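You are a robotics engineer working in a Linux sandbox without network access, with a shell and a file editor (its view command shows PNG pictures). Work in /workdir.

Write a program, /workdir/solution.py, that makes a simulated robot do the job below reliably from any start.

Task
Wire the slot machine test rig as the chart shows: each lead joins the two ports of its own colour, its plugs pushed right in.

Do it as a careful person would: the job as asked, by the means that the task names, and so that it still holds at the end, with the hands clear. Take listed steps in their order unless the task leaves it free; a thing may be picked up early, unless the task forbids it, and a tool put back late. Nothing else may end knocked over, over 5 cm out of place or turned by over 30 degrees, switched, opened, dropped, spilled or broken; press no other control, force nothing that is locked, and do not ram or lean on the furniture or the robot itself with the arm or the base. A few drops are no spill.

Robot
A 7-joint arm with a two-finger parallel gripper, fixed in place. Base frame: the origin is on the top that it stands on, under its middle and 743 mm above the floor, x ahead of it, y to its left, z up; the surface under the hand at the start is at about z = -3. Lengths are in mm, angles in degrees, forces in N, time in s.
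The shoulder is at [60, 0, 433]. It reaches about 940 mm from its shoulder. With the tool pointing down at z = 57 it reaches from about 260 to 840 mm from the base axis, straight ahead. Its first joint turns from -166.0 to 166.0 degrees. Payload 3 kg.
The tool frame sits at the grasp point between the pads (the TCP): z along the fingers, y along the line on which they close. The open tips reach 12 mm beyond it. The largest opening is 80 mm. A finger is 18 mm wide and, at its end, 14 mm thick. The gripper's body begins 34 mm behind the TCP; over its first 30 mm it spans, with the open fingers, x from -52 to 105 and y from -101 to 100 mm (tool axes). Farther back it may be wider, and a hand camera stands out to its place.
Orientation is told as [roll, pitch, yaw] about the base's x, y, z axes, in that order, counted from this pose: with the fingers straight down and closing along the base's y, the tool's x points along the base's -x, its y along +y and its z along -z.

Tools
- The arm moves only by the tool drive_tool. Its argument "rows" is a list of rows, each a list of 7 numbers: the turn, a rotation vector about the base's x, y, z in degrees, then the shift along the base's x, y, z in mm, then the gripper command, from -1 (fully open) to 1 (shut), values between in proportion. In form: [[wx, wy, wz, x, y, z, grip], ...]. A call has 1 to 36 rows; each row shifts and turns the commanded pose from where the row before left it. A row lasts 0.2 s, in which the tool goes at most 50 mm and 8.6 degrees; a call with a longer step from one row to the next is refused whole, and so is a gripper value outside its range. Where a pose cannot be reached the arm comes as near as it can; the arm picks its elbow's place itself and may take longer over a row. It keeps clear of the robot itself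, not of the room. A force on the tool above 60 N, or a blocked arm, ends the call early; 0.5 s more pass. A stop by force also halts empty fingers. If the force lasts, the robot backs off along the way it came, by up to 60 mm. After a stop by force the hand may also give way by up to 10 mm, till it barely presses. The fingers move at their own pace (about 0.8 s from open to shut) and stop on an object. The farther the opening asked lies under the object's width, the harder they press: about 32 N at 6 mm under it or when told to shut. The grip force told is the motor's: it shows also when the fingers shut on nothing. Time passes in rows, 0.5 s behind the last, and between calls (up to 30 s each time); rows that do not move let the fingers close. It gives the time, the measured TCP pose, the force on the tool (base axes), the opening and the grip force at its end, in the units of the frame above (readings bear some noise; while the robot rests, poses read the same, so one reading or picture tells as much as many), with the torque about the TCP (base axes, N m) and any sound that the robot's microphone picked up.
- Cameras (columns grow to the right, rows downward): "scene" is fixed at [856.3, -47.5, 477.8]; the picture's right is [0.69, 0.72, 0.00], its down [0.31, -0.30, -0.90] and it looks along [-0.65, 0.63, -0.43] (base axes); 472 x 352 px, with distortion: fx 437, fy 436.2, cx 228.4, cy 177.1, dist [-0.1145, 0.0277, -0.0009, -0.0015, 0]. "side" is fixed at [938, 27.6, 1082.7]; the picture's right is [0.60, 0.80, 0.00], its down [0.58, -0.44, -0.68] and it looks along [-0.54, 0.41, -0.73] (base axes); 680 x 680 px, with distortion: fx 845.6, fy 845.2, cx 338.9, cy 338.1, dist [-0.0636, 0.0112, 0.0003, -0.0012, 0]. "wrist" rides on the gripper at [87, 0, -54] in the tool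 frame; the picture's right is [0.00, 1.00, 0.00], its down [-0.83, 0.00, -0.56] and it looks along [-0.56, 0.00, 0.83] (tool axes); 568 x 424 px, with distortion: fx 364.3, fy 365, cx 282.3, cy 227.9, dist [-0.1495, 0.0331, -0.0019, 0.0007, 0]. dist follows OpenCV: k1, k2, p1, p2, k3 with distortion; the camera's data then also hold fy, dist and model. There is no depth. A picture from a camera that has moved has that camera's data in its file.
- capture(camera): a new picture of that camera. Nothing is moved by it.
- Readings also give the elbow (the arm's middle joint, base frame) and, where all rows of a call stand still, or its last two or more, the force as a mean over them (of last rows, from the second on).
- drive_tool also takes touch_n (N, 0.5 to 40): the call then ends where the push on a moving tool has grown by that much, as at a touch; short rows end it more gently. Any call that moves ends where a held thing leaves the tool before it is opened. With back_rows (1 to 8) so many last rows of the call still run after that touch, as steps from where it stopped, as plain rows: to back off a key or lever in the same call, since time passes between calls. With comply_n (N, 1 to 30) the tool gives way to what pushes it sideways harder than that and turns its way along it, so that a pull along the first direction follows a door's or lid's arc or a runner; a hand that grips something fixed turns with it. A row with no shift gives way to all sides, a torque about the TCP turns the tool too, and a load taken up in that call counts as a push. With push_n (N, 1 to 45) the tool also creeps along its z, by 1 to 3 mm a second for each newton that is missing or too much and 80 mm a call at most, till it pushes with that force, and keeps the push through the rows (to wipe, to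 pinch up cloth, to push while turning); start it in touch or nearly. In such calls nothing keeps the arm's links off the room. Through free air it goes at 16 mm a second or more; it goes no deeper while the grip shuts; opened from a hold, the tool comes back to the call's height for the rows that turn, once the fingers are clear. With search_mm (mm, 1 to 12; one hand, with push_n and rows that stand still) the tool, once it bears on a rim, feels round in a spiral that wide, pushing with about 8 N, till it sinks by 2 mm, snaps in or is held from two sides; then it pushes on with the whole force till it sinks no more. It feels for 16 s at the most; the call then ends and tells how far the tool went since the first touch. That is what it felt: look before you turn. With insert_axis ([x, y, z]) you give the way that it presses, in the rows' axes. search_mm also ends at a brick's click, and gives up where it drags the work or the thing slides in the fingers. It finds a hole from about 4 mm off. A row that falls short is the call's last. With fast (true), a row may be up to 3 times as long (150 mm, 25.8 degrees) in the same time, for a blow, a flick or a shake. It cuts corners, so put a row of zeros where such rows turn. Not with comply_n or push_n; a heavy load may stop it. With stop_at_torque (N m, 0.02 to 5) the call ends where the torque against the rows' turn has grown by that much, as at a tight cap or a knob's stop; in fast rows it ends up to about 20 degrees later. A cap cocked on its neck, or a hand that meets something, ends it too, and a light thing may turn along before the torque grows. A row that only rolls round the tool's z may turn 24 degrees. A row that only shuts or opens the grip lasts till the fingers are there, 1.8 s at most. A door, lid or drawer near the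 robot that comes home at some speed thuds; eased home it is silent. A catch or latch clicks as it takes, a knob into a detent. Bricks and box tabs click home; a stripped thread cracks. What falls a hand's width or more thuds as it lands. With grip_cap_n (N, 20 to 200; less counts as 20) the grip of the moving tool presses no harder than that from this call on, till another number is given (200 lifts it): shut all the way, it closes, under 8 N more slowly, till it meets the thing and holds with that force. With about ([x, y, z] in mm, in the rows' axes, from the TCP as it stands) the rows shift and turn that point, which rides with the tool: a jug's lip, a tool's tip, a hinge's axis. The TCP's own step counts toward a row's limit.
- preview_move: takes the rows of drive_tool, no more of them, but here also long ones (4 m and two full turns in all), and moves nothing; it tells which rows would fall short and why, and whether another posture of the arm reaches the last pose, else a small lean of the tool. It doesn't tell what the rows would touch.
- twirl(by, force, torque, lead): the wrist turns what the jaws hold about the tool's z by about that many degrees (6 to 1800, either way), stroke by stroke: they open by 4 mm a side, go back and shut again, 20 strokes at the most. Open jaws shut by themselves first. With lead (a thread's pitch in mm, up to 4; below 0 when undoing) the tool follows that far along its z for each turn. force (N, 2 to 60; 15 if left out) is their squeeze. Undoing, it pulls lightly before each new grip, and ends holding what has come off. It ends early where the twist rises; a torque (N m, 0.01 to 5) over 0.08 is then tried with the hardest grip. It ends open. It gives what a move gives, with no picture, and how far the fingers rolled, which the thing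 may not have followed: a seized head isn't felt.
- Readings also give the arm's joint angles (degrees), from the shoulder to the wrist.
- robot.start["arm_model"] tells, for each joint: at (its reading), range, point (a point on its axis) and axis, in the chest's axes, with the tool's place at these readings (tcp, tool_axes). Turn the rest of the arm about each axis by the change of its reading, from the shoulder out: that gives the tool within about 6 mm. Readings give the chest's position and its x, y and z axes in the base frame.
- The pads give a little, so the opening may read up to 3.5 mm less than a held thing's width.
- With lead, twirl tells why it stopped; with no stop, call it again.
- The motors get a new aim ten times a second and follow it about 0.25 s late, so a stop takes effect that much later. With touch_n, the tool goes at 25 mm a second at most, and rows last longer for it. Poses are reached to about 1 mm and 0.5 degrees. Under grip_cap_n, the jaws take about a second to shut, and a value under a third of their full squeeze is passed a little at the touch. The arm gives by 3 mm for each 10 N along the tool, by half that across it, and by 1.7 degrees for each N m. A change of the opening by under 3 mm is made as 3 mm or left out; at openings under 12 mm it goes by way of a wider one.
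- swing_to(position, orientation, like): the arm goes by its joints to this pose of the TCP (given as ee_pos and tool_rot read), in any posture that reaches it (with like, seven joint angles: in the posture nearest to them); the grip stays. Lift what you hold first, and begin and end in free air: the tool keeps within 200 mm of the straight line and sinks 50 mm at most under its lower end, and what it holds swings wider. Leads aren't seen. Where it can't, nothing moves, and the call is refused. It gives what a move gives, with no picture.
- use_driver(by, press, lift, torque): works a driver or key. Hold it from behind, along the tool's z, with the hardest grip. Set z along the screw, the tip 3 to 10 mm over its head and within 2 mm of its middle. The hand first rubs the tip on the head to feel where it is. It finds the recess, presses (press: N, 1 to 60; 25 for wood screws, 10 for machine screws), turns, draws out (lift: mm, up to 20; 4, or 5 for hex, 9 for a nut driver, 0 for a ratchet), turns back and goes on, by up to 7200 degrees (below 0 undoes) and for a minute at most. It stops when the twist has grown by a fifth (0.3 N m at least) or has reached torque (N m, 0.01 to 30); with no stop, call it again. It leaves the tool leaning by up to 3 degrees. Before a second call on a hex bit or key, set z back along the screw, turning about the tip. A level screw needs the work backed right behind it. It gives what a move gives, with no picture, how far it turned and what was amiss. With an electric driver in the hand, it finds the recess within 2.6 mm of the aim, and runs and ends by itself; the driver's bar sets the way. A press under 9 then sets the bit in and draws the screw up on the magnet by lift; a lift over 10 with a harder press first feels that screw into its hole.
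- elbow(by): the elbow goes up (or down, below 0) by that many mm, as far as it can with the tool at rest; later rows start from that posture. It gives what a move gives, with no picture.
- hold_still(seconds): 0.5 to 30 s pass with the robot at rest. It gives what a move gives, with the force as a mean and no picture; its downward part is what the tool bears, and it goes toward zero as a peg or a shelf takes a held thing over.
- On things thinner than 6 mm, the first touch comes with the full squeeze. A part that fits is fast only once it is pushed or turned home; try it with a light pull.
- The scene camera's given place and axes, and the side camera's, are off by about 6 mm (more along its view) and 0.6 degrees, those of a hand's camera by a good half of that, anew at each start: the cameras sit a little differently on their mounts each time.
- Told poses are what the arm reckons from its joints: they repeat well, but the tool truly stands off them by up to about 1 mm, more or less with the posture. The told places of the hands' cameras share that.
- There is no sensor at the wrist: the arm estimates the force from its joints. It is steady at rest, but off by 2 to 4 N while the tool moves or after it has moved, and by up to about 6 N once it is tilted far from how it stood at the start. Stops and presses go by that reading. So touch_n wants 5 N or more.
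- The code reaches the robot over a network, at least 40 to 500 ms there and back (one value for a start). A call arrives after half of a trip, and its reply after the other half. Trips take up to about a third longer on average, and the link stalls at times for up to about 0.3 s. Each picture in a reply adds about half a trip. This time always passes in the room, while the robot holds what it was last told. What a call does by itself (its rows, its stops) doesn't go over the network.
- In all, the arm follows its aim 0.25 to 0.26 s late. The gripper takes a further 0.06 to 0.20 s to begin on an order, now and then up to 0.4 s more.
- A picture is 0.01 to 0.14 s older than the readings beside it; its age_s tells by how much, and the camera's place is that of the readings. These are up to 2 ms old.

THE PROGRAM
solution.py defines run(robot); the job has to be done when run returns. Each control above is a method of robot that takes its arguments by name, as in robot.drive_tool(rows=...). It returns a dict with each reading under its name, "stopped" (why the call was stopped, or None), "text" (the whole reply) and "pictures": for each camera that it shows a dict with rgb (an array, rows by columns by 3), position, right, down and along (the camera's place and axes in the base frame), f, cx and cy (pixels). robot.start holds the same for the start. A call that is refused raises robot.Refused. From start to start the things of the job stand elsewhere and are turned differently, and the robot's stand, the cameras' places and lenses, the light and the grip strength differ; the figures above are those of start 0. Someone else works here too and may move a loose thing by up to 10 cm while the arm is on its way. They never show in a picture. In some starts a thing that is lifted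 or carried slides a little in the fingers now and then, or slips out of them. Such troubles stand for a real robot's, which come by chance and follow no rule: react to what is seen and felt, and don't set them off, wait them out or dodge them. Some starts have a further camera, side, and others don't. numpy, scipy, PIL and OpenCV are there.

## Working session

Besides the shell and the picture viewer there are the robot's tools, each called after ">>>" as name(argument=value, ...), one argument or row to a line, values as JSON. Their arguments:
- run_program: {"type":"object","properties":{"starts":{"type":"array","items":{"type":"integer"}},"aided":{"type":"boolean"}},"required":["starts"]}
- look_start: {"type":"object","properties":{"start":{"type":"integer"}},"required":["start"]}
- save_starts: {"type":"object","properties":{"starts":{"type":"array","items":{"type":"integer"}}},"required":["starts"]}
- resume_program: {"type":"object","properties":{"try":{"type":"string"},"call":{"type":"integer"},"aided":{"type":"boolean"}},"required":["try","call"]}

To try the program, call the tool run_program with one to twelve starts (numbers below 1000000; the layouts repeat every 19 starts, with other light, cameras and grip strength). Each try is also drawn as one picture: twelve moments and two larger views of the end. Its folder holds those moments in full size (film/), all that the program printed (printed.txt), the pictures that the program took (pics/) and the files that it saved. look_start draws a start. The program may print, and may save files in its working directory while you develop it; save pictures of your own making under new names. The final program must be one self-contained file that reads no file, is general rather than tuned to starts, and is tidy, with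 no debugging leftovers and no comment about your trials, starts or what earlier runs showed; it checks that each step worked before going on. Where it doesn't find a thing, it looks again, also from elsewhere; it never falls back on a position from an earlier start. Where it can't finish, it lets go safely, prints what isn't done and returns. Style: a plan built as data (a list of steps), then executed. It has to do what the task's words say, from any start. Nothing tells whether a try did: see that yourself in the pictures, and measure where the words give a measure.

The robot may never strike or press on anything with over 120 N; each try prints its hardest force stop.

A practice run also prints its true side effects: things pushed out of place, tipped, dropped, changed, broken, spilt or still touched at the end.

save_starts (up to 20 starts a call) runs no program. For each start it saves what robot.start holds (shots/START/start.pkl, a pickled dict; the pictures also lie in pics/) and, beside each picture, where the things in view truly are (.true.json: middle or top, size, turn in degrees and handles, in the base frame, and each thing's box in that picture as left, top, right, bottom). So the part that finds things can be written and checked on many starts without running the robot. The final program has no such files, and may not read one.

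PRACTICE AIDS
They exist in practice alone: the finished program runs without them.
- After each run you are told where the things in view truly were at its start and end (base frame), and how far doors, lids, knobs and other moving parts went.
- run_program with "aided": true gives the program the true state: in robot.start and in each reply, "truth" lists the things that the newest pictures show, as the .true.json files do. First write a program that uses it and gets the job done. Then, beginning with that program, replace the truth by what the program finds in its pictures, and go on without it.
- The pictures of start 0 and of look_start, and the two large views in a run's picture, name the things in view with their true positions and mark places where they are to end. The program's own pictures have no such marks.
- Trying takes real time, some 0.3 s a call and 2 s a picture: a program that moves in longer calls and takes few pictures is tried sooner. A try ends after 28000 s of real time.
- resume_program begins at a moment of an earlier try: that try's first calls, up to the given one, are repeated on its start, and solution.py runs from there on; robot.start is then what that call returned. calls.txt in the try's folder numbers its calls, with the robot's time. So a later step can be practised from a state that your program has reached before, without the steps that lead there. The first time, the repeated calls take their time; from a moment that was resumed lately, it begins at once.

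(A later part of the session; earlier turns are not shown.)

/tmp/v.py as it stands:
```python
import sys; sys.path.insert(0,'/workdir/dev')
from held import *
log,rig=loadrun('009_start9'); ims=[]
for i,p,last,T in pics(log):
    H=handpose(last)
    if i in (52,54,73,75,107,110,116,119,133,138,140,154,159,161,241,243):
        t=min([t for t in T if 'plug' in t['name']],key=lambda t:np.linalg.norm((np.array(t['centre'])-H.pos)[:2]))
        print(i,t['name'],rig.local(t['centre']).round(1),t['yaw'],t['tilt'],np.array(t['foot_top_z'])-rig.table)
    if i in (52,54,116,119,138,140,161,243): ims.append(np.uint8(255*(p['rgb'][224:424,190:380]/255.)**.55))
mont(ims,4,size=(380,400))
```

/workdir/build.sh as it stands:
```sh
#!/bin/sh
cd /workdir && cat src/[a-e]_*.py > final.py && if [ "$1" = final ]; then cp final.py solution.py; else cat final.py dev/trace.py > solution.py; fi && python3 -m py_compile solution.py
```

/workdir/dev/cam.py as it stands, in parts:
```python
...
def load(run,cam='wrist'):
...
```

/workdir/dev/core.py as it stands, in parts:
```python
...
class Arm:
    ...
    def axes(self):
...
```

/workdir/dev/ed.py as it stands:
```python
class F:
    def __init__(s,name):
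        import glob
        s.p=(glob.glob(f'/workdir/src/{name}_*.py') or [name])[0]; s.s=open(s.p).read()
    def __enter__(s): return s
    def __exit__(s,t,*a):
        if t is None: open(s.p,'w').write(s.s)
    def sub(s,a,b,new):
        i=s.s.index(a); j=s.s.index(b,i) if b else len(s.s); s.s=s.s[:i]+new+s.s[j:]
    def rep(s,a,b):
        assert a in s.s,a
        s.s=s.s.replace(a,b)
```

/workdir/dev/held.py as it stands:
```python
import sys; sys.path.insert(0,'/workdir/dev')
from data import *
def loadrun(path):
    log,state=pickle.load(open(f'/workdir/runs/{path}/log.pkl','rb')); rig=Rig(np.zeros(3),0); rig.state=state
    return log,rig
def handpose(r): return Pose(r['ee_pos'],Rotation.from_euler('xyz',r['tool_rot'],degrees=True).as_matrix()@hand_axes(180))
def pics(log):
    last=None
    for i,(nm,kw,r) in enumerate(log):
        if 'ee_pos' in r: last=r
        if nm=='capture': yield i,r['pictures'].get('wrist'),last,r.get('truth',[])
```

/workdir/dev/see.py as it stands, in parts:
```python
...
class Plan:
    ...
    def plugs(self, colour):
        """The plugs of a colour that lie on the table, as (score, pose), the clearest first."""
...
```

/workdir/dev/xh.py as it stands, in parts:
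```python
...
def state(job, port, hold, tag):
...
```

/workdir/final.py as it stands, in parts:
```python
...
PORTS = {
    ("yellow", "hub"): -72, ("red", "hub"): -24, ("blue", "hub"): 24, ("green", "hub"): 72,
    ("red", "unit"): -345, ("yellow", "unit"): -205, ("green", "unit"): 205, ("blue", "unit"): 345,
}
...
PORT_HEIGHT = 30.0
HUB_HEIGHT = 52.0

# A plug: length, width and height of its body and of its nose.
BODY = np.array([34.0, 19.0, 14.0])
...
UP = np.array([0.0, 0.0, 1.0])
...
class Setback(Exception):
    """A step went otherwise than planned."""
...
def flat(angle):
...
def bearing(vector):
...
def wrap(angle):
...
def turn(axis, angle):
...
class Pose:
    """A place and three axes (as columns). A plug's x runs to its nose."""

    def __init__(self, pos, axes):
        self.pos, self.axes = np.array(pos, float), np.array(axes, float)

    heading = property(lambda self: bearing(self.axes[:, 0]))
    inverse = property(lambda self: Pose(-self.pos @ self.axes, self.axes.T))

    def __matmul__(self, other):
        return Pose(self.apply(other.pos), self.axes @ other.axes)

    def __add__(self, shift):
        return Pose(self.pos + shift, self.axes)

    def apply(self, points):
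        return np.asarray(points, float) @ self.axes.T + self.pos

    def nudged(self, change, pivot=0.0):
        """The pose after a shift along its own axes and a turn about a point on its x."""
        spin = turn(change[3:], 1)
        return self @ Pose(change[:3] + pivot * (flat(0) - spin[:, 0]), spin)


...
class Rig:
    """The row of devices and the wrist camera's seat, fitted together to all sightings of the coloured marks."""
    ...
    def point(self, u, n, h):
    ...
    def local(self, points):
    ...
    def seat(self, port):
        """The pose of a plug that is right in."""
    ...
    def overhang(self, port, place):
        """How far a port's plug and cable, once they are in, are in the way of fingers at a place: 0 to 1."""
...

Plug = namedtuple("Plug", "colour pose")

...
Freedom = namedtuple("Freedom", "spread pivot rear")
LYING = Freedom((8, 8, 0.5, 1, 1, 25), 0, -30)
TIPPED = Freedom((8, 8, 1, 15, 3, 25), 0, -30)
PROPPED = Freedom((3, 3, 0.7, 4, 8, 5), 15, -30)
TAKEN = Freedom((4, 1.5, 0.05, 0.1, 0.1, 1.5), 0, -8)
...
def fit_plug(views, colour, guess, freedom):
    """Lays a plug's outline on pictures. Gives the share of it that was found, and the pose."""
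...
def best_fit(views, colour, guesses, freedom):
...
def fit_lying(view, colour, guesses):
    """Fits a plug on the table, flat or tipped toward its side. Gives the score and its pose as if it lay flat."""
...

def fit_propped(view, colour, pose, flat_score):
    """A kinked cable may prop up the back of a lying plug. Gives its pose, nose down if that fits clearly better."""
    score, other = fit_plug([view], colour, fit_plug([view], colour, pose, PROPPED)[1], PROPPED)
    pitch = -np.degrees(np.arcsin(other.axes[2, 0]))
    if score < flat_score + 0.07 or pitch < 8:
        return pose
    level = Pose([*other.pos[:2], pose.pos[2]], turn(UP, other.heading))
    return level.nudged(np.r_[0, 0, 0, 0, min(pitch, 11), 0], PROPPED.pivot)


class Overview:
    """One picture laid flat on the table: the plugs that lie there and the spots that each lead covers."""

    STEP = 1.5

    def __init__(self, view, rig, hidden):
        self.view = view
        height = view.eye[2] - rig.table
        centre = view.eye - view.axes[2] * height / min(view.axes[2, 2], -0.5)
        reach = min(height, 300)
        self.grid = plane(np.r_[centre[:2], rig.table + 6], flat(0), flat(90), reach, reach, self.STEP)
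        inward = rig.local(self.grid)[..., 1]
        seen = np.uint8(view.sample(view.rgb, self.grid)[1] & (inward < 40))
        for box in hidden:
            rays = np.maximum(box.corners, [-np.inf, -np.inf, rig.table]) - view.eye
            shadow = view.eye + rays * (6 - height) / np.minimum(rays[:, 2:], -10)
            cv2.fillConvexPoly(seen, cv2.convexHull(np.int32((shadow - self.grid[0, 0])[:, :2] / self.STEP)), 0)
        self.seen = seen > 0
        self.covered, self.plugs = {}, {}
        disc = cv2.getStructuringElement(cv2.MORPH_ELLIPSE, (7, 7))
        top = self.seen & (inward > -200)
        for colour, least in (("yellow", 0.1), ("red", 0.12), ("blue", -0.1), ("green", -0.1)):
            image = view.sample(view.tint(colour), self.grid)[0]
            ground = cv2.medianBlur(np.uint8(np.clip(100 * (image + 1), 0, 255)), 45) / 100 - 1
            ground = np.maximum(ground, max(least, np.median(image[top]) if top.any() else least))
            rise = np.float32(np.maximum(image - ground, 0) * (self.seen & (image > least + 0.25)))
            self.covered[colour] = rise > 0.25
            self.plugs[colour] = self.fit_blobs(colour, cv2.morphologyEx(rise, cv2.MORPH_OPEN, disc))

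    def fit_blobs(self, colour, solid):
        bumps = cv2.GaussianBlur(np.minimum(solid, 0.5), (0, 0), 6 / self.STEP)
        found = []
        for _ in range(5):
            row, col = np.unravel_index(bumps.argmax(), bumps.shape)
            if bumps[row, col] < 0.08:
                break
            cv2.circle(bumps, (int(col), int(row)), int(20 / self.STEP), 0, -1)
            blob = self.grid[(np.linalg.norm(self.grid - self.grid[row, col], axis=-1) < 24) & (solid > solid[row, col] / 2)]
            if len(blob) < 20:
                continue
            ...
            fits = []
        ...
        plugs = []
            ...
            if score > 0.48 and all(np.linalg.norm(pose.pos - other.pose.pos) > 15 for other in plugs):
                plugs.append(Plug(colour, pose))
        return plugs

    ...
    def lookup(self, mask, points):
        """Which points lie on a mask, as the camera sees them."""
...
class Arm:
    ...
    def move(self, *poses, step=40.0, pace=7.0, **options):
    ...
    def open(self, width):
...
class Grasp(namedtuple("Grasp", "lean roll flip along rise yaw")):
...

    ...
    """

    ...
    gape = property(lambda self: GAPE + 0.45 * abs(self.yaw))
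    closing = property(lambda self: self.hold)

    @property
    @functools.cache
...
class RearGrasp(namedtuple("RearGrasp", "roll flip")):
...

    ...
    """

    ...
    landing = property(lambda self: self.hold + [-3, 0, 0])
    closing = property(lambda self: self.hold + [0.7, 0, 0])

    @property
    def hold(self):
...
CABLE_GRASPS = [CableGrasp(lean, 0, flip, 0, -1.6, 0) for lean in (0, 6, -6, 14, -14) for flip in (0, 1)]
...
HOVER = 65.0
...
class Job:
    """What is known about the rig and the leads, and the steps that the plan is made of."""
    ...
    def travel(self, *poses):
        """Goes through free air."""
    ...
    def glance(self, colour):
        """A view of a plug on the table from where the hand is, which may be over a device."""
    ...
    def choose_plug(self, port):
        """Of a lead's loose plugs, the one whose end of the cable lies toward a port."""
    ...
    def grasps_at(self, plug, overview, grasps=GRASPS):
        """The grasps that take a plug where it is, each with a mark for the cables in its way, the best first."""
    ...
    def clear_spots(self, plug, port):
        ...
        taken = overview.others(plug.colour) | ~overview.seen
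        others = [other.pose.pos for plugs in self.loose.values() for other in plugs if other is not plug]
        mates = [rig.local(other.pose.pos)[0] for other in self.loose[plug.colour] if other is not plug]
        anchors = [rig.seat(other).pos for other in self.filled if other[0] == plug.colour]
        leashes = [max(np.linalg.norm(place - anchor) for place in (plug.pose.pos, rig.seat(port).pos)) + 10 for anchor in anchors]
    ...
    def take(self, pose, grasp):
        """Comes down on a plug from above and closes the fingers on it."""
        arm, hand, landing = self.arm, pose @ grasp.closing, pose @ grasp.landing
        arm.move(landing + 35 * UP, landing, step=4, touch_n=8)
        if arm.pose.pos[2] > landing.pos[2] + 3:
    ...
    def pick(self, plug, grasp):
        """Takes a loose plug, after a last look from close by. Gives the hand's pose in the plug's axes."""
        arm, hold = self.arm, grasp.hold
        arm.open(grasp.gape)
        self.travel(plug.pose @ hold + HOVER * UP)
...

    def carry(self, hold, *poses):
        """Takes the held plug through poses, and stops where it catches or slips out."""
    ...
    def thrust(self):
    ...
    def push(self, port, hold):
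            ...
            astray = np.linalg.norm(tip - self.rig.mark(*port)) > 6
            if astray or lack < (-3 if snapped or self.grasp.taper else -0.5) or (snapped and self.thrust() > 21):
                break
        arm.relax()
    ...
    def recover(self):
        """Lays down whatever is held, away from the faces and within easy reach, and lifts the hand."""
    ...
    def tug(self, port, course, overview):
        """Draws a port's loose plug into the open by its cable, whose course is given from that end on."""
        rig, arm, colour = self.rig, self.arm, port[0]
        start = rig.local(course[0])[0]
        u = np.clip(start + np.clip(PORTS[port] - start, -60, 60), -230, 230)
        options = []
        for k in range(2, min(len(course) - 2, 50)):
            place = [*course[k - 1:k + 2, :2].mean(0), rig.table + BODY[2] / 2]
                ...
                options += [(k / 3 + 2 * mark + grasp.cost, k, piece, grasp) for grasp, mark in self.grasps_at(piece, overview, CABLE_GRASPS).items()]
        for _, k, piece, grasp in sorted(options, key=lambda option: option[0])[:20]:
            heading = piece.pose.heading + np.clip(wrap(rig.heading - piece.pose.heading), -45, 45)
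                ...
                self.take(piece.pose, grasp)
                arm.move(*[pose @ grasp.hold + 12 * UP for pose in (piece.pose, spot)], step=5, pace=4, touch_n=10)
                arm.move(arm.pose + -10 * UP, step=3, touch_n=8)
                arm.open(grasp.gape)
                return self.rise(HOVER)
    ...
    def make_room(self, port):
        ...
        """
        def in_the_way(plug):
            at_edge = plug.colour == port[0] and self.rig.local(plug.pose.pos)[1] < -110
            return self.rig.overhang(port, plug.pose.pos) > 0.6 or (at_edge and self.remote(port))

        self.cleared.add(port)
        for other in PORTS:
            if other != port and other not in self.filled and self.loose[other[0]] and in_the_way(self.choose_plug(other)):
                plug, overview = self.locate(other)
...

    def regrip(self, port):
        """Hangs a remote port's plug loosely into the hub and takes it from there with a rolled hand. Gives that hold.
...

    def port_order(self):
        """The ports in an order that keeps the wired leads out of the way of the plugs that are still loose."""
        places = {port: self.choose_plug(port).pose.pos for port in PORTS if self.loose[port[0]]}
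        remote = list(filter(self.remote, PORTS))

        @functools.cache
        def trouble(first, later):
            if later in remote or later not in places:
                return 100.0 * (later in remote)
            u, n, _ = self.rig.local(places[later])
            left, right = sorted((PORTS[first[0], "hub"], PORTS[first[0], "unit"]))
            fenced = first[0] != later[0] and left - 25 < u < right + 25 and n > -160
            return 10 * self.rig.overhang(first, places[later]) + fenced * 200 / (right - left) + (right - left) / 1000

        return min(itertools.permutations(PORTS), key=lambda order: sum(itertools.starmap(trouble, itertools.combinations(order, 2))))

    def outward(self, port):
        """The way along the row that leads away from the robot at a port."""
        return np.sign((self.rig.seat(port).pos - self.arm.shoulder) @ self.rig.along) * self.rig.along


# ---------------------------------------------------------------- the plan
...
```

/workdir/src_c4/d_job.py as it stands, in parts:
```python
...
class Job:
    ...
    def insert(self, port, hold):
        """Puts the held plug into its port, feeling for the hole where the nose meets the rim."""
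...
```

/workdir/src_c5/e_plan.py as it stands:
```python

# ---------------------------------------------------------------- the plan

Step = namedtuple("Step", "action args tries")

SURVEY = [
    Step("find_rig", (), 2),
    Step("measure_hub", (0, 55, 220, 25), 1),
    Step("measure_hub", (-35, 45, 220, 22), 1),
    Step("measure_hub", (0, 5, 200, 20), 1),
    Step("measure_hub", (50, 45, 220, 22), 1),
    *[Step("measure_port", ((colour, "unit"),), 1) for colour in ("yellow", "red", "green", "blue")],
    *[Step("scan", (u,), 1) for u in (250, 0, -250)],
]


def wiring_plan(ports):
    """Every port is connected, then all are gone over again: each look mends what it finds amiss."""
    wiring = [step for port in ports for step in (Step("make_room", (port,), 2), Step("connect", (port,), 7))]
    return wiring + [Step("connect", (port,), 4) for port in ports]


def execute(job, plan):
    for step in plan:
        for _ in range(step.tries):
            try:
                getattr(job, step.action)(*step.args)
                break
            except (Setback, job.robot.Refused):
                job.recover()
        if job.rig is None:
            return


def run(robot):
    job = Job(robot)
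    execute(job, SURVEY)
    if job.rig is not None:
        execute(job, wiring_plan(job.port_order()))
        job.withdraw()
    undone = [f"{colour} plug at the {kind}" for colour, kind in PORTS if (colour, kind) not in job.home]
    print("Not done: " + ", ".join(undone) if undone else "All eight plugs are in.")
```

```bash
cd /workdir && PYTHONPATH=dev python3 - <<'EOF'
from ed import F
with F('a') as f:
    f.rep("HUB_HEIGHT = 52.0\n","HUB_HEIGHT = 52.0\nAPRON = 250.0\n")
with F('b') as f:
    f.rep("PROPPED = Freedom((3, 3, 0.7, 4, 8, 5), 15, -30)","RAISED = Freedom((3, 3, 3, 6, 10, 5), 15, -30)")
    f.rep('Plug = namedtuple("Plug", "colour pose")','Plug = namedtuple("Plug", "colour pose view", defaults=[None])')
    f.sub("def fit_propped(","class Overview:",'''def fit_raised(views, colour, pose):
    """A plug may lie on another or be propped up by its cable. Gives that pose if it fits clearly better, or None."""
    guesses = [pose.nudged(np.r_[0, 0, lift, 0, pitch, 0], RAISED.pivot) for lift, pitch in ((0, 8), (14, 0), (14, -20))]
    score, other = fit_plug(views, colour, best_fit(views, colour, guesses, RAISED)[1], RAISED)
    differs = abs(other.pitch) > 7 or other.pos[2] > pose.pos[2] + 3.5
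    if differs and other.pos[2] > pose.pos[2] and score > max(fit_plug(views, colour, pose, LYING)[0] + 0.07, 0.5):
        return Pose(other.pos, turn(UP, other.heading) @ turn(flat(90), other.pitch))
    return None


''')
    f.rep('''            self.plugs[colour] = self.fit_blobs(colour, cv2.morphologyEx(rise, cv2.MORPH_OPEN, disc))''',
          '''            self.plugs[colour] = self.fit_blobs(colour, cv2.morphologyEx(rise, cv2.MORPH_OPEN, disc) * (inward > -APRON))''')
    f.rep("plugs.append(Plug(colour, pose))","plugs.append(Plug(colour, pose, self.view))")
with F('a') as f:
    f.rep('''    inverse = property(''','''    pitch = property(lambda self: -float(np.degrees(np.arcsin(self.axes[2, 0]))))
    inverse = property(''')
with F('c') as f:
    f.rep('''    closing = property(lambda self: self.hold)
''','''    closing = property(lambda self: self.hold)
    entry = property(lambda self: self.landing + 35 * UP)
''')
    f.rep('''    closing = property(lambda self: self.hold + [0.7, 0, 0])
''','''    closing = property(lambda self: self.hold + [0.7, 0, 0])
    entry = property(lambda self: self.landing + -20 * self.hold.axes[:, 2])
''')
with F('d') as f:
    f.rep("arm.move(landing + 35 * UP, landing, step=4, touch_n=8)","arm.move(pose @ grasp.entry, landing, step=4, touch_n=8)")
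    f.sub('''        arm, hold = self.arm, grasp.hold
''','''    def carry(''','''        arm, colour = self.arm, plug.colour
        arm.open(grasp.gape)
        self.travel(plug.pose @ grasp.hold + HOVER * UP)
        view = self.glance(colour)
        pose = fit_raised([plug.view, view], colour, plug.pose)
        if pose is None:
            score, pose = fit_lying(view, colour, [plug.pose])
            if score < 0.45 or np.linalg.norm(pose.pos - plug.pose.pos) > 7:
                self.failed.append((colour, grasp))
                raise Setback("the plug is not where it was seen")
        fitted = grasp._replace(lean=grasp.lean + round(pose.pitch))
        try:
            self.take(pose, fitted)
        except Setback:
            self.failed.append((colour, grasp))
            raise
        found = pose.inverse.apply(arm.pose.pos)
        hold = Pose([found[0], fitted.hold.pos[1], found[2]], fitted.hold.axes)
        score, pose = fit_plug([self.glance(colour)], colour, arm.pose @ hold.inverse, TAKEN)
        return Pose([pose.inverse.apply(arm.pose.pos)[0], *hold.pos[1:]], hold.axes) if score > 0.5 else hold

''')
    f.rep('''            if astray or lack < (-3 if snapped or self.grasp.taper else -0.5) or (snapped and self.thrust() > 21):
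                break''','''            pressed = self.thrust() > 21 if snapped else self.thrust() > 40 and lack < 1
            if astray or pressed or lack < (-3 if snapped or self.grasp.taper else -0.5):
                break''')
    f.sub('''        for k in range(2, min(len(course) - 2, 50)):''','''        for _, k, piece, grasp in sorted''','''        for k in range(3, min(len(course) - 3, 50)):
            place = [*course[k - 1:k + 2, :2].mean(0), rig.table + BODY[2] / 2]
            piece = Plug(colour, Pose(place, turn(UP, bearing(course[k - 2] - course[k + 2]))))
            bend = abs(wrap(bearing(course[k + 3] - course[k]) - bearing(course[k] - course[k - 3])))
            if overview.lookup(overview.covered[colour], course[k - 1:k + 2]).sum() > 1:
                marks = self.grasps_at(piece, overview, CABLE_GRASPS)
                options += [(k / 3 + bend / 4 + 2 * marks[grasp] + grasp.cost, k, piece, grasp) for grasp in marks]
''')
    f.rep('''                arm.move(*[pose @ grasp.hold + 12 * UP for pose in (piece.pose, spot)], step=5, pace=4, touch_n=10)
                arm.move(arm.pose + -10 * UP, step=3, touch_n=8)
''','''                arm.move(*[pose @ grasp.hold + 12 * UP for pose in (piece.pose, spot)], step=5, pace=4, touch_n=10)
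                arm.move(arm.pose + 30 * UP, step=5, touch_n=10)
''')
    f.rep('''        """Draws a port's loose plug into the open by its cable, whose course is given from that end on."""''',
'''        """Draws a port's loose plug into the open by its cable, whose course is given from that end on.

        The cable is lifted before it is let go, so that it falls clear and does not spring up round a finger.
        """''')
    f.rep('''        others = [other.pose.pos for plugs in self.loose.values() for other in plugs if other is not plug]
''','''        others = [other.pose.pos for plugs in self.loose.values() for other in plugs if other is not plug]
        others += [self.perch(other) for other in self.cleared - self.filled if self.remote(other)]
''')
    f.sub('''        def in_the_way(plug):''','''        self.cleared.add(port)''','''        def in_the_way(plug):
            place = plug.pose.pos
            at_edge = plug.colour == port[0] and self.rig.local(place)[1] < -110
            underneath = np.linalg.norm(place - self.perch(port)) < 28
            return self.rig.overhang(port, place) > 0.6 or ((at_edge or underneath) and self.remote(port))

''')
    f.rep('''    def regrip(self, port):''','''    def perch(self, port):
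        """The spot on the table over which a remote port's plug hangs in the hub."""
        return self.rig.point(PORTS[port[0], "hub"], -32, BODY[2] / 2)

    def regrip(self, port):''')
    f.sub('''    def port_order(self):''','''    def outward(''','''    def port_order(self):
        """The empty ports in an order that keeps the wired leads out of the way of the plugs that are still loose."""
        ports = [port for port in PORTS if port not in self.filled]
        places = {port: self.choose_plug(port).pose.pos for port in ports if self.loose[port[0]]}
        remote = list(filter(self.remote, ports))

        @functools.cache
        def trouble(first, later):
            if later in remote or later not in places:
                return 100.0 * (later in remote)
            u, n, _ = self.rig.local(places[later])
            left, right = sorted((PORTS[first[0], "hub"], PORTS[first[0], "unit"]))
            fenced = first[0] != later[0] and left - 25 < u < right + 25 and n > -160
            return 10 * self.rig.overhang(first, places[later]) + fenced * 200 / (right - left) + (right - left) / 1000

        def troubles(order):
            return sum(itertools.starmap(trouble, itertools.combinations(order, 2)))

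        return min(itertools.permutations(ports), key=troubles)

''')
open('src/e_plan.py','w').write('''

# ---------------------------------------------------------------- the plan

# A step names a method of the job, its arguments, and how often it is tried.
Step = namedtuple("Step", "action args tries")

MEASURING = [
    Step("find_rig", (), 2),
    Step("measure_hub", (0, 55, 220, 25), 1),
    Step("measure_hub", (-35, 45, 220, 22), 1),
    Step("measure_hub", (0, 5, 200, 20), 1),
    Step("measure_hub", (50, 45, 220, 22), 1),
    *[Step("measure_port", ((colour, "unit"),), 1) for colour in ("yellow", "red", "green", "blue")],
]
SCANNING = [Step("scan", (u,), 1) for u in (250, 0, -250)]
CHECKING = [*[Step("connect", (port,), 5) for port in PORTS], Step("withdraw", (), 2)]


def wiring(ports):
    return [step for port in ports for step in (Step("make_room", (port,), 2), Step("connect", (port,), 8))]


def execute(job, plan):
    for step in plan:
        for _ in range(step.tries):
            try:
                getattr(job, step.action)(*step.args)
                break
            except (Setback, job.robot.Refused):
                job.recover()
        if job.rig is None:
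            return


def run(robot):
    """Ports at the end of the arm's reach come first, while the hub is empty. The last stage mends what is amiss."""
    job = Job(robot)
    execute(job, MEASURING)
    if job.rig is not None:
        remote = list(filter(job.remote, PORTS))
        execute(job, SCANNING + (wiring(remote) + SCANNING if remote else []))
        execute(job, wiring(job.port_order()) + CHECKING)
    undone = [f"{colour} plug at the {kind}" for colour, kind in PORTS if (colour, kind) not in job.home]
    print("Not done: " + ", ".join(undone) if undone else "All eight plugs are in.")
''')
EOF
./build.sh
```

```text
(no output)
```

>>> run_program(
  starts=[5701,5713,5712,5717,5718],
  aided=true,
)

```text
start 5701: the program ran to its end; ended at 711 s after 534 calls; force stops 0; side effects: none; picture: runs/038_start5701/film.png
truly, at the start (base frame, mm): red lead middle [335.0, -330.0, -3.0]; red plug middle [511.0, -217.0, 2.0], turned -26.0 degrees; red plug middle [187.0, -271.0, 2.0], turned -13.0 degrees; yellow lead middle [279.0, -278.0, -2.0]; yellow plug middle [360.0, -219.0, 2.0], turned -37.0 degrees; yellow plug middle [243.0, -205.0, 2.0], turned -15.0 degrees; green lead middle [723.0, -232.0, 4.0]; green plug middle [669.0, -166.0, 2.0], turned 5.0 degrees; green plug middle [759.0, -168.0, 5.0], turned 1.0 degrees; blue lead middle [732.0, -206.0, -2.0]; blue plug middle [552.0, -133.0, 2.0], turned 35.0 degrees; blue plug middle [857.0, -91.0, 2.0], turned 8.0 degrees; wiring chart middle [367.0, 202.0, 128.0], turned 13.0 degrees
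truly, at the end (base frame, mm): red lead middle [355.0, -238.0, 7.0]; red plug middle [492.0, -123.0, 25.0], turned 11.0 degrees; red plug middle [177.0, -184.0, 25.0], turned 11.0 degrees; yellow lead middle [393.0, -208.0, 19.0]; yellow plug middle [445.0, -131.0, 25.0], turned 11.0 degrees; yellow plug middle [315.0, -156.0, 25.0], turned 11.0 degrees; green lead middle [671.0, -147.0, 15.0]; green plug middle [587.0, -104.0, 25.0], turned 13.0 degrees; green plug middle [716.0, -78.0, 25.0], turned 10.0 degrees; blue lead middle [702.0, -176.0, 8.0]; blue plug middle [540.0, -115.0, 25.0], turned 12.0 degrees; blue plug middle [855.0, -54.0, 25.0], turned 11.0 degrees
truly, parts that move: white pizza box inner wall turns from 90 (shut) to 0 (open) degrees: 0 at the start, 0 to 0 on the way, 0 at the end
All eight plugs are in.

start 5713: the program ran to its end; ended at 548 s after 500 calls; force stops 0; side effects: none; picture: runs/038_start5713/film.png
truly, at the start (base frame, mm): red lead middle [449.0, 292.0, -3.0]; red plug middle [308.0, 392.0, 3.0], turned 104.0 degrees; red plug middle [385.0, 138.0, 3.0], turned 121.0 degrees; yellow lead middle [391.0, 299.0, -1.0]; yellow plug middle [317.0, 338.0, 3.0], turned 100.0 degrees; yellow plug middle [326.0, 271.0, 3.0], turned 70.0 degrees; green lead middle [418.0, 545.0, -1.0]; green plug middle [344.0, 528.0, 3.0], turned 45.0 degrees; green plug middle [378.0, 632.0, 3.0], turned 61.0 degrees; blue lead middle [474.0, 514.0, -3.0]; blue plug middle [304.0, 451.0, 3.0], turned 48.0 degrees; blue plug middle [481.0, 687.0, 3.0], turned 50.0 degrees
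truly, at the end (base frame, mm): red lead middle [338.0, 238.0, 7.0]; red plug middle [284.0, 414.0, 26.0], turned 81.0 degrees; red plug middle [232.0, 97.0, 26.0], turned 81.0 degrees; yellow lead middle [328.0, 290.0, 20.0]; yellow plug middle [274.0, 367.0, 26.0], turned 81.0 degrees; yellow plug middle [253.0, 236.0, 26.0], turned 81.0 degrees; green lead middle [373.0, 566.0, 19.0]; green plug middle [298.0, 509.0, 26.0], turned 81.0 degrees; green plug middle [319.0, 640.0, 26.0], turned 81.0 degrees; blue lead middle [405.0, 612.0, 8.0]; blue plug middle [292.0, 461.0, 26.0], turned 81.0 degrees; blue plug middle [344.0, 778.0, 26.0], turned 80.0 degrees
All eight plugs are in.

start 5712: the program ran to its end; ended at 576 s after 444 calls; force stops 0; side effects: none; picture: runs/038_start5712/film.png
truly, at the start (base frame, mm): red lead middle [308.0, -400.0, -7.0]; red plug middle [425.0, -236.0, -2.0], turned 6.0 degrees; red plug middle [171.0, -384.0, -2.0], turned -10.0 degrees; yellow lead middle [330.0, -334.0, -6.0]; yellow plug middle [374.0, -259.0, -2.0], turned 9.0 degrees; yellow plug middle [296.0, -274.0, -2.0], turned -24.0 degrees; green lead middle [692.0, -287.0, -6.0]; green plug middle [641.0, -223.0, -2.0], turned 4.0 degrees; green plug middle [689.0, -223.0, -2.0], turned 46.0 degrees; blue lead middle [649.0, -378.0, -7.0]; blue plug middle [497.0, -368.0, -2.0], turned -11.0 degrees; blue plug middle [795.0, -227.0, -2.0], turned -9.0 degrees
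truly, at the end (base frame, mm): red lead middle [308.0, -316.0, 3.0]; red plug middle [463.0, -222.0, 21.0], turned 3.0 degrees; red plug middle [142.0, -238.0, 21.0], turned 3.0 degrees; yellow lead middle [351.0, -291.0, 15.0]; yellow plug middle [414.0, -223.0, 21.0], turned 2.0 degrees; yellow plug middle [281.0, -229.0, 22.0], turned 3.0 degrees; green lead middle [628.0, -278.0, 16.0]; green plug middle [558.0, -215.0, 21.0], turned 3.0 degrees; green plug middle [691.0, -209.0, 21.0], turned 3.0 degrees; blue lead middle [681.0, -299.0, 3.0]; blue plug middle [510.0, -220.0, 21.0], turned 3.0 degrees; blue plug middle [831.0, -204.0, 21.0], turned 2.0 degrees
All eight plugs are in.

start 5717: the program ran to its end; ended at 594 s after 489 calls; force stops 0; side effects: none; picture: runs/038_start5717/film.png
truly, at the start (base frame, mm): red lead middle [288.0, -410.0, -5.0]; red plug middle [475.0, -415.0, 0.0], turned -36.0 degrees; red plug middle [137.0, -255.0, 0.0], turned 19.0 degrees; yellow lead middle [339.0, -384.0, -5.0]; yellow plug middle [420.0, -317.0, 0.0], turned -19.0 degrees; yellow plug middle [254.0, -324.0, 0.0], turned 25.0 degrees; green lead middle [615.0, -359.0, -5.0]; green plug middle [597.0, -278.0, 0.0], turned -36.0 degrees; green plug middle [659.0, -313.0, 0.0], turned 19.0 degrees; blue lead middle [620.0, -383.0, -5.0]; blue plug middle [535.0, -257.0, 0.0], turned -50.0 degrees; blue plug middle [769.0, -332.0, 0.0], turned -4.0 degrees; wiring chart middle [552.0, 66.0, 125.0], turned 10.0 degrees
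truly, at the end (base frame, mm): red lead middle [291.0, -334.0, 4.0]; red plug middle [454.0, -251.0, 23.0], turned -1.0 degrees; red plug middle [133.0, -247.0, 23.0], turned -1.0 degrees; yellow lead middle [338.0, -314.0, 17.0]; yellow plug middle [406.0, -249.0, 23.0], turned -1.0 degrees; yellow plug middle [274.0, -247.0, 23.0], turned -1.0 degrees; green lead middle [615.0, -317.0, 15.0]; green plug middle [550.0, -251.0, 23.0], turned -1.0 degrees; green plug middle [683.0, -253.0, 23.0], turned -1.0 degrees; blue lead middle [670.0, -340.0, 5.0]; blue plug middle [502.0, -252.0, 23.0], turned -1.0 degrees; blue plug middle [822.0, -257.0, 23.0], turned -3.0 degrees; wiring chart middle [552.0, 66.0, 125.0], turned 10.0 degrees
truly, parts that move: white pizza box inner wall turns from 90 (shut) to 0 (open) degrees: 0 at the start, 0 to 0 on the way, 0 at the end
All eight plugs are in.

start 5718: the program ran to its end; ended at 889 s after 582 calls; force stops 0; side effects: none; picture: runs/038_start5718/film.png
truly, at the start (base frame, mm): red lead middle [262.0, -410.0, -4.0]; red plug middle [382.0, -347.0, 1.0], turned 25.0 degrees; red plug middle [96.0, -289.0, 1.0], turned 37.0 degrees; yellow lead middle [343.0, -443.0, 0.0]; yellow plug middle [376.0, -381.0, 2.0], turned 22.0 degrees; yellow plug middle [287.0, -366.0, 1.0], turned 8.0 degrees; green lead middle [622.0, -415.0, -3.0]; green plug middle [523.0, -386.0, 1.0], turned 39.0 degrees; green plug middle [703.0, -333.0, 1.0], turned -32.0 degrees; blue lead middle [547.0, -463.0, -4.0]; blue plug middle [503.0, -326.0, 1.0], turned -51.0 degrees; blue plug middle [729.0, -445.0, 1.0], turned -57.0 degrees
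truly, at the end (base frame, mm): red lead middle [257.0, -348.0, 5.0]; red plug middle [429.0, -278.0, 23.0], turned -5.0 degrees; red plug middle [109.0, -252.0, 24.0], turned -5.0 degrees; yellow lead middle [309.0, -333.0, 19.0]; yellow plug middle [381.0, -273.0, 24.0], turned -5.0 degrees; yellow plug middle [249.0, -262.0, 24.0], turned -5.0 degrees; green lead middle [584.0, -356.0, 16.0]; green plug middle [525.0, -285.0, 24.0], turned -5.0 degrees; green plug middle [657.0, -296.0, 23.0], turned -5.0 degrees; blue lead middle [634.0, -382.0, 6.0]; blue plug middle [477.0, -283.0, 24.0], turned -4.0 degrees; blue plug middle [796.0, -309.0, 24.0], turned -6.0 degrees; wiring chart middle [602.0, -5.0, 126.0], turned 6.0 degrees
truly, parts that move: white pizza box inner wall turns from 90 (shut) to 0 (open) degrees: 0 at the start, 0 to 0 on the way, 0 at the end
All eight plugs are in.
```

```bash
cd /workdir && python3 dev/brief.py 038 | cut -c1-800
```

```text
== 038_start5701
  room1
[blue unit] | to(190 -65 h0) | pick (340 -53 h-3) G(14,-18,0,-4,0,0) ref x0.1 s0.49 | lay | pick (191 -64 h22) G(22,0,0,-4,0,0) | hold #102 [0 -0.7 0] w 18.0 s0.81 | ease 6:6.1 | inspect #119 0.87 p(-5.1 -3.7 -0.2) [-0 -1 8] out true[-4.6 -3.5 -0] p0 y8 | take P(27 -22 h8) R(-14,0) | out 7.7 7.7 | hold #145 [0 0.2 0.1] w 7.7 s0.63 [-0 0.2 0.8] w0 7.7 true[0.9 0.7 -0.7] p-1 y0 | ease 7:6.2 | push snap@21 | inspect #167 0.67 p(1.2 -0.4 0.0)
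  yh:8N yu:8N gu:19N gh*:46N
[blue hub] | shift [None None] | tug [blue hub] arr Overview | take P(210 -110 h70) G(0,0,0,0,-1.6,0) | #350 t487 [148.8 -138.7 22.6] F [3 4 0] w 2.9 {'touch_n': 10} TOUCH | shift [None None] | tug [blue hub] arr Overview | take P(142 -115 h49) G(0,0,0,0,-1.6,0) | #365 t516 [98 -147 23.6] F [4 3 0] w 3.6 {'touch_n': 10} TOUCH | pick (129 -30 h-11) G(22,0,0,-4,0,0) | hold #385 [-0 -0.3 -2.4] w 18.0 s0.72 | ease 5:5.9 | push snap@10 | inspect #404 1.00 p(0.7 0.2 0.2)
  rh:10N hold[0 0.1 1.9]s0.85 ru:6N -0.2 0.2 0.5 -0.2 0.6 1.6 2.2
[blue unit] | inspect #496 0.70 p(-2.0 -1.9 -1.0) [-0 -0 1] out true[-1.7 -1.1 -0] p0 y2 | take P(345 -19 h1) R(-14,0) | push 6:2.0 16:-0.1 26:-0.2 33:-0.3 41:-0.3 X | inspect #533 0.67 p(1.7 -0.6 0.0)
cpu 50 grip 59.7
== 038_start5712
  room1
[blue unit] | to(101 -80 h0) | pick (311 -39 h2) G(0,-3,0,-4,0,0) ref x-0.4 s0.00 | lay | pick (103 -82 h14) G(22,0,0,-4,0,0) | hold #101 [0 -0.7 0] w 17.9 s0.99 | ease 4:5.7 | inspect #121 0.92 p(-5.6 -3.8 -1.7) [0 -3 9] out true[-5.8 -4 -1.3] p-3 y9 | take P(27 -22 h9) R(-14,0) | out 7.7 7.7 | hold #147 [0 -0.8 -1.3] w 7.7 s0.52 [-0 0.9 0.7] w0 7.7 true[0.3 0.2 -1.1] p-1 y0 | ease 3:5.7 | push snap@7 | inspect #167 0.66 p(1.4 0.2 -0.1)
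  gh:6N gu:10N hold[0 -0.8 3]s0.75 ref x0.2 s0.00 bh:7N rh:9N yh:8N yu:6N ru:4N 0.5 0.2 0.1 -0.2 0.5 1.3 1.3 0.9(s0.55)
cpu 39 grip 65.9
== 038_start5713
  room1
[blue unit] | to(147 -95 h0) | pick (282 -170 h-10) G(0,-15,0,-4,0,0) | lay | pick (146 -96 h13) G(22,0,0,-4,0,0) | hold #106 [0 -0.3 0] w 18.0 s0.92 | ease 23:5.3 | inspect #128 0.82 p(-6.1 -4.1 -3.2) [0 -5 9] out true[-5.9 -4.4 -2.5] p-5 y9 | take P(27 -23 h9) R(-28,0) | out 7.5 7.5 | hold #168 [0 -0.7 0.2] w 7.5 s1.00 [-0 0.6 -1.1] w0 7.5 true[-0.2 -0.1 -0.5] p0 y0 | ease 22:5.5 | push snap@34 | inspect #196 0.70 p(0.1 0.5 0.1)
  yu:37N gu:29N rh:36N yh:28N bh:28N hold[-0 0 -1.6]s0.82 gh:25N ru:26N 0.6 0.5 0.3 0.1 0.5 1.7 0.9 0.9
cpu 36 grip 69.0
== 038_start5717
[blue unit] | to(52 -80 h0) | pick (292 -93 h-4) G(0,-6,0,-4,4.5,0) | lay | pick (55 -84 h37) G(22,0,0,-4,0,0) | hold #84 [0 -0.7 0] w 18.4 s0.89 | ease 7:6.3 | inspect #100 0.47 p(-6.3 -3.8 -0.4) [-0 3 10] out true[-5.8 -4.3 -0.9] p0 y10 | take P(27 -23 h10) R(-18,0) | out 8.0 8.0 | hold #130 [0 -0.8 -0.9] w 7.8 s0.77 [-0 -2.1 0.2] w0 8.0 true[1.2 -0.8 -1.5] p-4 y1 | ease 8:6.1 | push snap@19 | inspect #150 0.69 p(1.5 -0.9 0.2)
  yh:13N yu:14N hold[0 -0.4 1.5]s0.77
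[blue hub] | pick (68 -31 h-9) G(22,0,0,-4,0,0) | hold #238 [0 -1.1 -3.2] w 18.4 s0.83 | ease 3:10.9 9:10.9 15:10.9 19:10.8 24:10.9 X | !! check_hold #253 the plug has slid in the fingers w 18.4 s0.78
  bh:12N gh*:14N gu:11N hold[0 -1.1 -2]s0.85 rh:15N ru:18N 0.3 0.1 -0.0 -0.2 0.3 2.0 1.3 0.6
cpu 43 grip 33.9
== 038_start5718
[blue unit] | to(185 -80 h0) | pick (290 -158 h-52) G(30,0,0,-4,0,-12) | lay | pick (187 -80 h-11) G(22,0,0,-4,0,0) | hold #79 [0 -0.1 0] w 18.2 s0.91 | ease 12:5.9 | inspect #97 0.69 p(-5.9 -2.7 1.7) [-0 2 7] out true[-6.5 -2.5 1.6] p2 y7 | take P(26 -22 h7) R(-16,0) | out 7.2 7.2 | hold #127 [0 -0 -0] w 7.0 s0.47 [0 0 0] w0 7.2 true[-1.1 43.3 2.5] p0 y0 | ease 18:6.2 | push snap@26 | inspect #153 0.67 p(1.3 -0.3 -0.1)
  room1 rh:35N room1 yh*:20N yu:32N room1 bh:20N gh:51N
[green unit] | pick (221 -62 h-47) G(38,0,0,-4,0,0) | !! check_hold #466 the plug has slid in the fingers w 18.2 s1.00
  gu:45N ru:32N 0.1 -0.2 -0.0 -0.1 -0.0 1.0 -0.1 0.9
cpu 55 grip 43.7
```

```bash
cd /workdir && cat > dev/drift.py <<'EOF'
import sys,glob,pickle,re
sys.path.insert(0,'/workdir')
from final import *
D=[]
for run in [p for a in sys.argv[1:] for p in sorted(glob.glob(f'/workdir/runs/{a}*'))]:
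    try: s=open(run+'/say.txt').read(); log,state=pickle.load(open(run+'/log.pkl','rb'))
    except Exception: continue
    if state is None: continue
    rig=Rig(state[6:9],state[9]); rig.state=state
    rec={}; pushed=False
    for l in s.split('\n'):
        m=re.match(r'connect \[(\w+) (\w+)\]',l)
        if m: port=(m[1],m[2]); pushed=False
        if l.strip().startswith('push'): pushed=True
        m=re.match(r'  inspect #(\d+) (\S+) p\((\S+) (\S+) (\S+)\)',l)
        if m and float(m[2])>0.4:
            T=[rig.seat(port).inverse.apply(t['centre']) for t in log[int(m[1])][2].get('truth',[]) if t['name']==port[0]+' plug']
            if not T: continue
            t=min(T,key=np.linalg.norm)
            if pushed: rec[port]=(float(m[3]),t[0],float(m[2]))
            elif port in rec: D.append((run[14:],port,rec[port][0],float(m[3]),rec[port][1],t[0],rec[port][2]))
for port in PORTS:
    A=np.array([d[2:] for d in D if d[1]==port]); same=np.abs(A[:,2]-A[:,3])<0.3
    print(port,len(A),'first %.1f±%.1f'%(A[:,0].mean(),A[:,0].std()),'true %.1f±%.1f'%(A[:,2].mean(),A[:,2].std()),'diff',np.sort((A[:,1]-A[:,0])[same]).round(1)[[0,1,2,-2,-1]],'moved',[(round(a[1]-a[0],1),round(a[3]-a[2],1)) for a in A[~same].tolist()])
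EOF
python3 dev/drift.py 029 030 032 034 035 038; grep -n 'overlook\|port_order' runs/038_start5701/say.txt | sed -n 4,20p | cut -c1-220
```

```text
('yellow', 'hub') 27 first 0.2±0.3 true 0.3±0.5 diff [-1.1 -0.6 -0.5  0.5  0.7] moved []
('red', 'hub') 26 first 0.2±0.2 true -1.3±0.5 diff [-0.4 -0.3 -0.3  0.3  0.5] moved []
('blue', 'hub') 25 first 0.3±0.4 true -1.6±0.6 diff [-0.5 -0.4 -0.2  0.7  1.1] moved [(-6.0, -6.0), (-0.2, 1.0), (-2.4, -2.5), (-5.3, -5.1)]
('green', 'hub') 26 first -0.0±0.3 true 0.2±0.5 diff [-0.4 -0.4 -0.3  0.8  0.9] moved [(0.1, -0.9), (-0.3, -1.2)]
('red', 'unit') 27 first 0.3±0.3 true -1.3±0.5 diff [-0.4 -0.2 -0.2  0.3  0.3] moved []
('yellow', 'unit') 27 first 1.4±0.7 true 0.3±0.5 diff [-0.5 -0.3 -0.3  0.3  0.4] moved [(-3.6, -2.9)]
('green', 'unit') 25 first 1.1±0.9 true 0.2±0.8 diff [-3.1 -1.1 -0.9  1.2  1.7] moved []
('blue', 'unit') 23 first 1.0±0.6 true -1.7±0.6 diff [-0.9 -0.6 -0.5  0.8  1. ] moved [(-0.1, -0.7), (-3.2, -2.3)]
6:    overlook #44 yellowP(-174.1 -87.0 7.0 h-53) yellowP(260.3 -199.7 7.0 h-113) redP(-23.0 -113.1 7.0 h-37) blueP(32.0 -37.5 7.0 h24) greenP(141.6 -93.7 7.0 h-6) greenP(226.6 -111.7 7.0 h-5)
12:      overlook #65 blueP(340.7 -53.9 7.0 h-3) greenP(227.0 -113.6 7.0 h-11)
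17:      overlook #89 redP(-23.3 -112.8 7.0 h-38) blueP(39.3 -68.8 7.0 h-5) blueP(191.1 -64.4 7.0 h22) greenP(208.1 -172.3 7.0 h-24) greenP(132.5 -117.9 7.0 h-19)
41:overlook #170 redP(-18.8 -112.6 7.0 h-20) blueP(13.5 -77.5 7.0 h35) greenP(60.1 -124.2 7.0 h15) greenP(103.4 -121.3 7.0 h44)
42:overlook #173 yellowP(-173.7 -87.7 7.0 h-47) yellowP(-281.4 -45.7 7.0 h-111) redP(-25.4 -110.7 7.0 h-35) blueP(13.7 -77.5 7.0 h34) greenP(106.2 -120.3 7.0 h49) greenP(61.0 -124.3 7.0 h13)
43:overlook #176 yellowP(-284.6 -50.8 7.0 h-25) yellowP(-172.1 -87.4 7.0 h-48) redP(-24.5 -110.5 7.0 h-37) redP(-351.8 -103.8 7.0 h-23) blueP(14.3 -76.9 7.0 h35)
44:= port_order [[yellow hub] [yellow unit] [green unit] [green hub] [blue hub] [red hub] [red unit]]
47:    overlook #179 yellowP(-173.4 -87.6 7.0 h-48) yellowP(-285.3 -51.2 7.0 h-25) redP(-352.0 -104.0 7.0 h-24) redP(-25.4 -110.3 7.0 h-36) blueP(13.3 -76.9 7.0 h34)
56:    overlook #212 yellowP(-199.5 -92.9 7.0 h42) redP(-351.9 -104.5 7.0 h-23)
57:    overlook #215 yellowP(-199.9 -93.0 7.0 h42) redP(-24.3 -110.9 7.0 h-36) redP(-351.4 -104.3 7.0 h-24) blueP(9.8 -78.6 7.0 h36)
66:    overlook #248 redP(-25.8 -111.2 7.0 h-35) blueP(12.8 -77.7 7.0 h35) greenP(104.6 -120.5 7.0 h48) greenP(59.9 -124.0 7.0 h14)
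75:    overlook #282 redP(-25.8 -111.2 7.0 h-35) blueP(21.7 -77.0 7.0 h65) greenP(81.4 -95.1 7.0 h46)
80:    overlook #303 redP(-26.0 -111.1 7.0 h-35) blueP(17.4 -53.4 7.0 h60) greenP(94.9 -61.3 7.0 h22)
90:    overlook #343 redP(-26.1 -111.8 7.0 h-35) blueP(6.2 -18.1 7.0 h58)
95:    overlook #356 redP(-25.8 -110.7 7.0 h-35) blueP(-2.0 -14.6 7.0 h64)
96:    overlook #359 blueP(-1.3 -15.9 7.0 h65)
102:    overlook #371 redP(-25.8 -110.7 7.0 h-35) blueP(131.3 -30.3 7.0 h-8)
```

```bash
cd /workdir && python3 dev/v.py 038_start5701 35 89 170 343 371 -1
```

```text
(no output)
```

View /tmp/a.png

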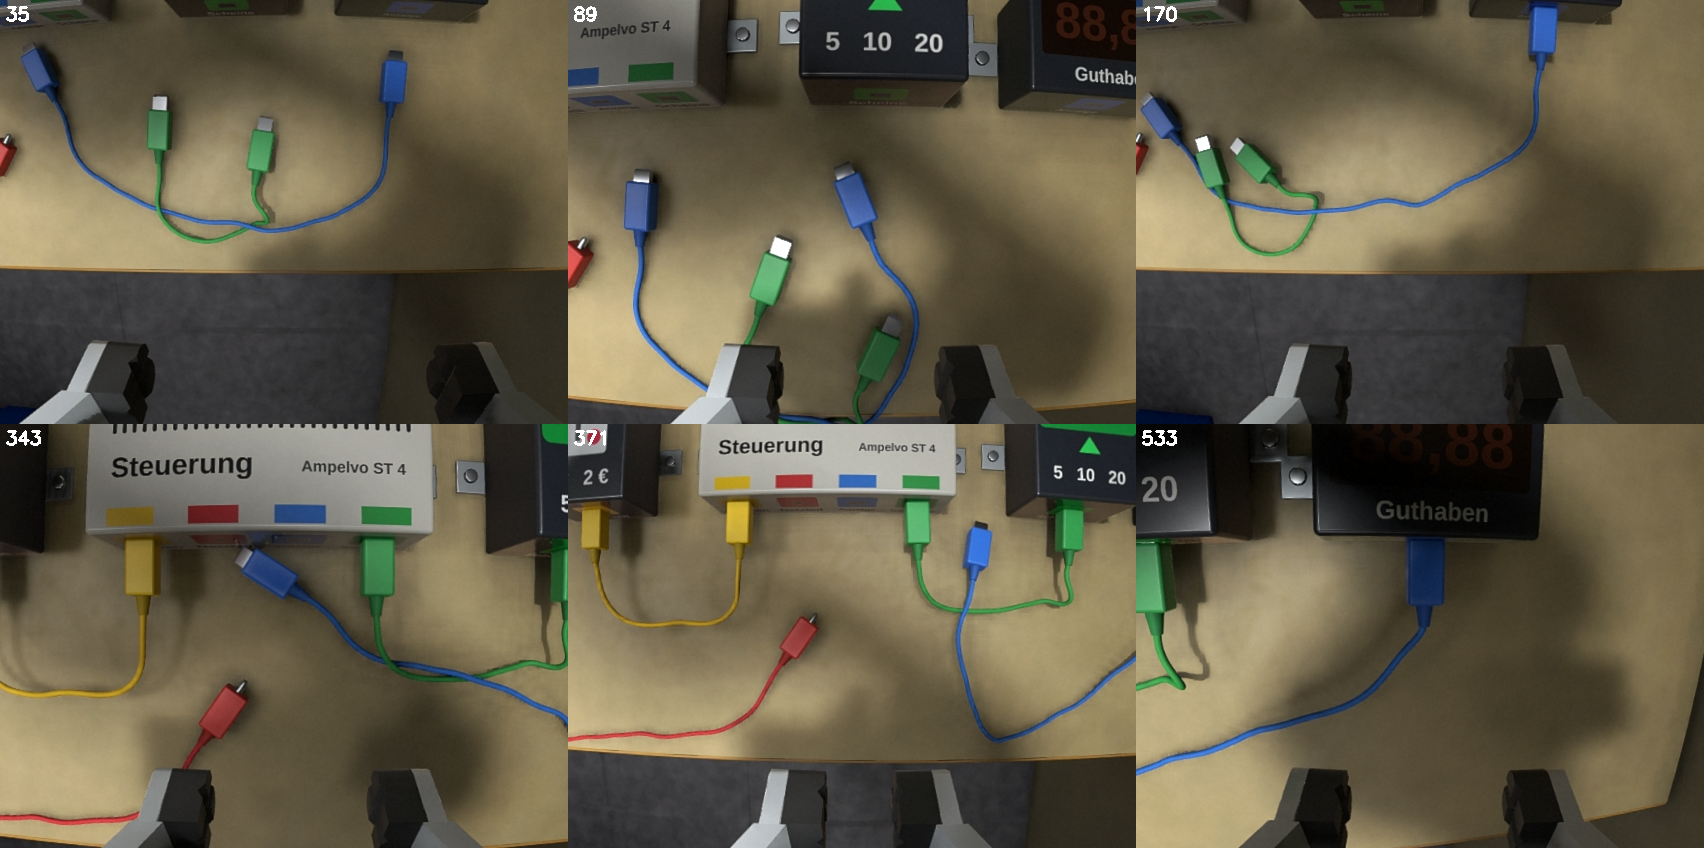

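```bash
cd /workdir && python3 - <<'EOF'
import glob,re,collections,numpy as np
S=collections.defaultdict(list)
for run in sorted(glob.glob('runs/0[23]*')):
    if int(run[5:8])<28: continue
    try: s=open(run+'/say.txt').read()
    except Exception: continue
    for l in s.split('\n'):
        m=re.match(r'connect \[(\w+) (\w+)\]',l)
        if m: port=(m[1],m[2])
        m=re.match(r' +inspect #(\d+) (\S+) p\((\S+) (\S+) (\S+)\)(.*)',l)
        if m:
            k='none' if 'None' in m[6] else 'out' if 'out' in m[6] else port
            S[k].append((float(m[2]),run[5:],int(m[1])))
            if k=='none': print(run[5:],port,l.strip())
for k,v in S.items(): print(k,len(v),sorted(v)[:3])
EOF
grep -n -A1 'connect \[green unit' runs/0[23]*/say.txt | grep 'p(-[1-9]' | cut -c1-200
```

```text
028_start1 ('blue', 'unit') inspect #88 0.16 p(-4.7 -6.0 -0.0) [  0.  -0. -15.] None true[ -5.7 -24.5 -21. ] p6 y53
030_start12 ('blue', 'unit') inspect #124 0.08 p(-9.3 4.7 0.0) [  0.   0. -16.] None true[-42.4  -8.5 -23.3] p0 y67
032_start12 ('blue', 'unit') inspect #164 0.04 p(-8.2 8.4 0.0) [  0.   0. -20.] None true[-46.3  13.7 -23.7] p0 y47
032_start12 ('blue', 'unit') inspect #478 0.28 p(-8.8 -9.4 -0.0) [-0. -0. -3.] None true[-10.3 -12.2 -23.7] p0 y-4
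032_start12 ('blue', 'hub') inspect #824 0.38 p(-1.9 -4.9 -0.1) [-0. -0. 54.] None true[ -2.2  -3.7 -23.7] p0 y56
033_start17 ('blue', 'unit') inspect #90 0.10 p(5.8 -9.8 0.0) [ 0.  0. 21.] None true[ -1.7 -26.1 -23. ] p0 y-71
034_start2015 ('green', 'unit') inspect #411 0.08 p(-0.8 5.5 0.0) [ -0.   0. -15.] None true[-37.9  19.8 -19.6] p13 y-11
034_start2015 ('green', 'unit') inspect #467 0.05 p(0.7 5.3 -0.0) [ -0.  -0. -18.] None true[-38.5  21.9 -19.6] p13 y-9
035_start5713 ('blue', 'unit') inspect #147 0.12 p(-0.5 1.0 0.0) [-0. -0. -3.] None true[-16.  -12.   -8.2] p0 y62
035_start5713 ('blue', 'unit') inspect #348 0.16 p(-17.4 3.7 0.0) [-0.  0. -3.] None true[-12.8  -0.4  -8.2] p0 y50
none 10 [(0.04, '032_start12', 164), (0.05, '034_start2015', 467), (0.08, '030_start12', 124)]
out 67 [(0.47, '035_start5713', 314), (0.47, '038_start5717', 100), (0.49, '035_start5713', 108)]
('blue', 'unit') 56 [(0.53, '028_start2', 231), (0.55, '038_start5712', 443), (0.62, '032_start17', 483)]
('yellow', 'hub') 56 [(0.91, '035_start5702', 247), (0.99, '030_start11', 368), (0.99, '038_start5713', 478)]
('yellow', 'unit') 56 [(0.56, '030_start8', 403), (0.57, '030_start14', 254), (0.61, '030_start8', 246)]
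('blue', 'hub') 55 [(0.53, '032_start17', 933), (0.61, '032_start17', 299), (0.63, '032_start12', 884)]
('green', 'hub') 55 [(0.74, '035_start5701', 608), (0.86, '035_start5713', 1327), (0.98, '035_start5713', 560)]
('red', 'hub') 55 [(1.0, '029_start1', 446), (1.0, '029_start1', 536), (1.0, '029_start5', 366)]
('red', 'unit') 56 [(0.96, '034_start3116', 382), (1.0, '029_start1', 484), (1.0, '029_start1', 539)]
('green', 'unit') 52 [(0.56, '032_start16', 430), (0.63, '030_start14', 406), (0.63, '038_start5717', 485)]
runs/035_start5706/say.txt-97-  inspect #386 0.87 p(-1.0 0.2 -0.0)
```

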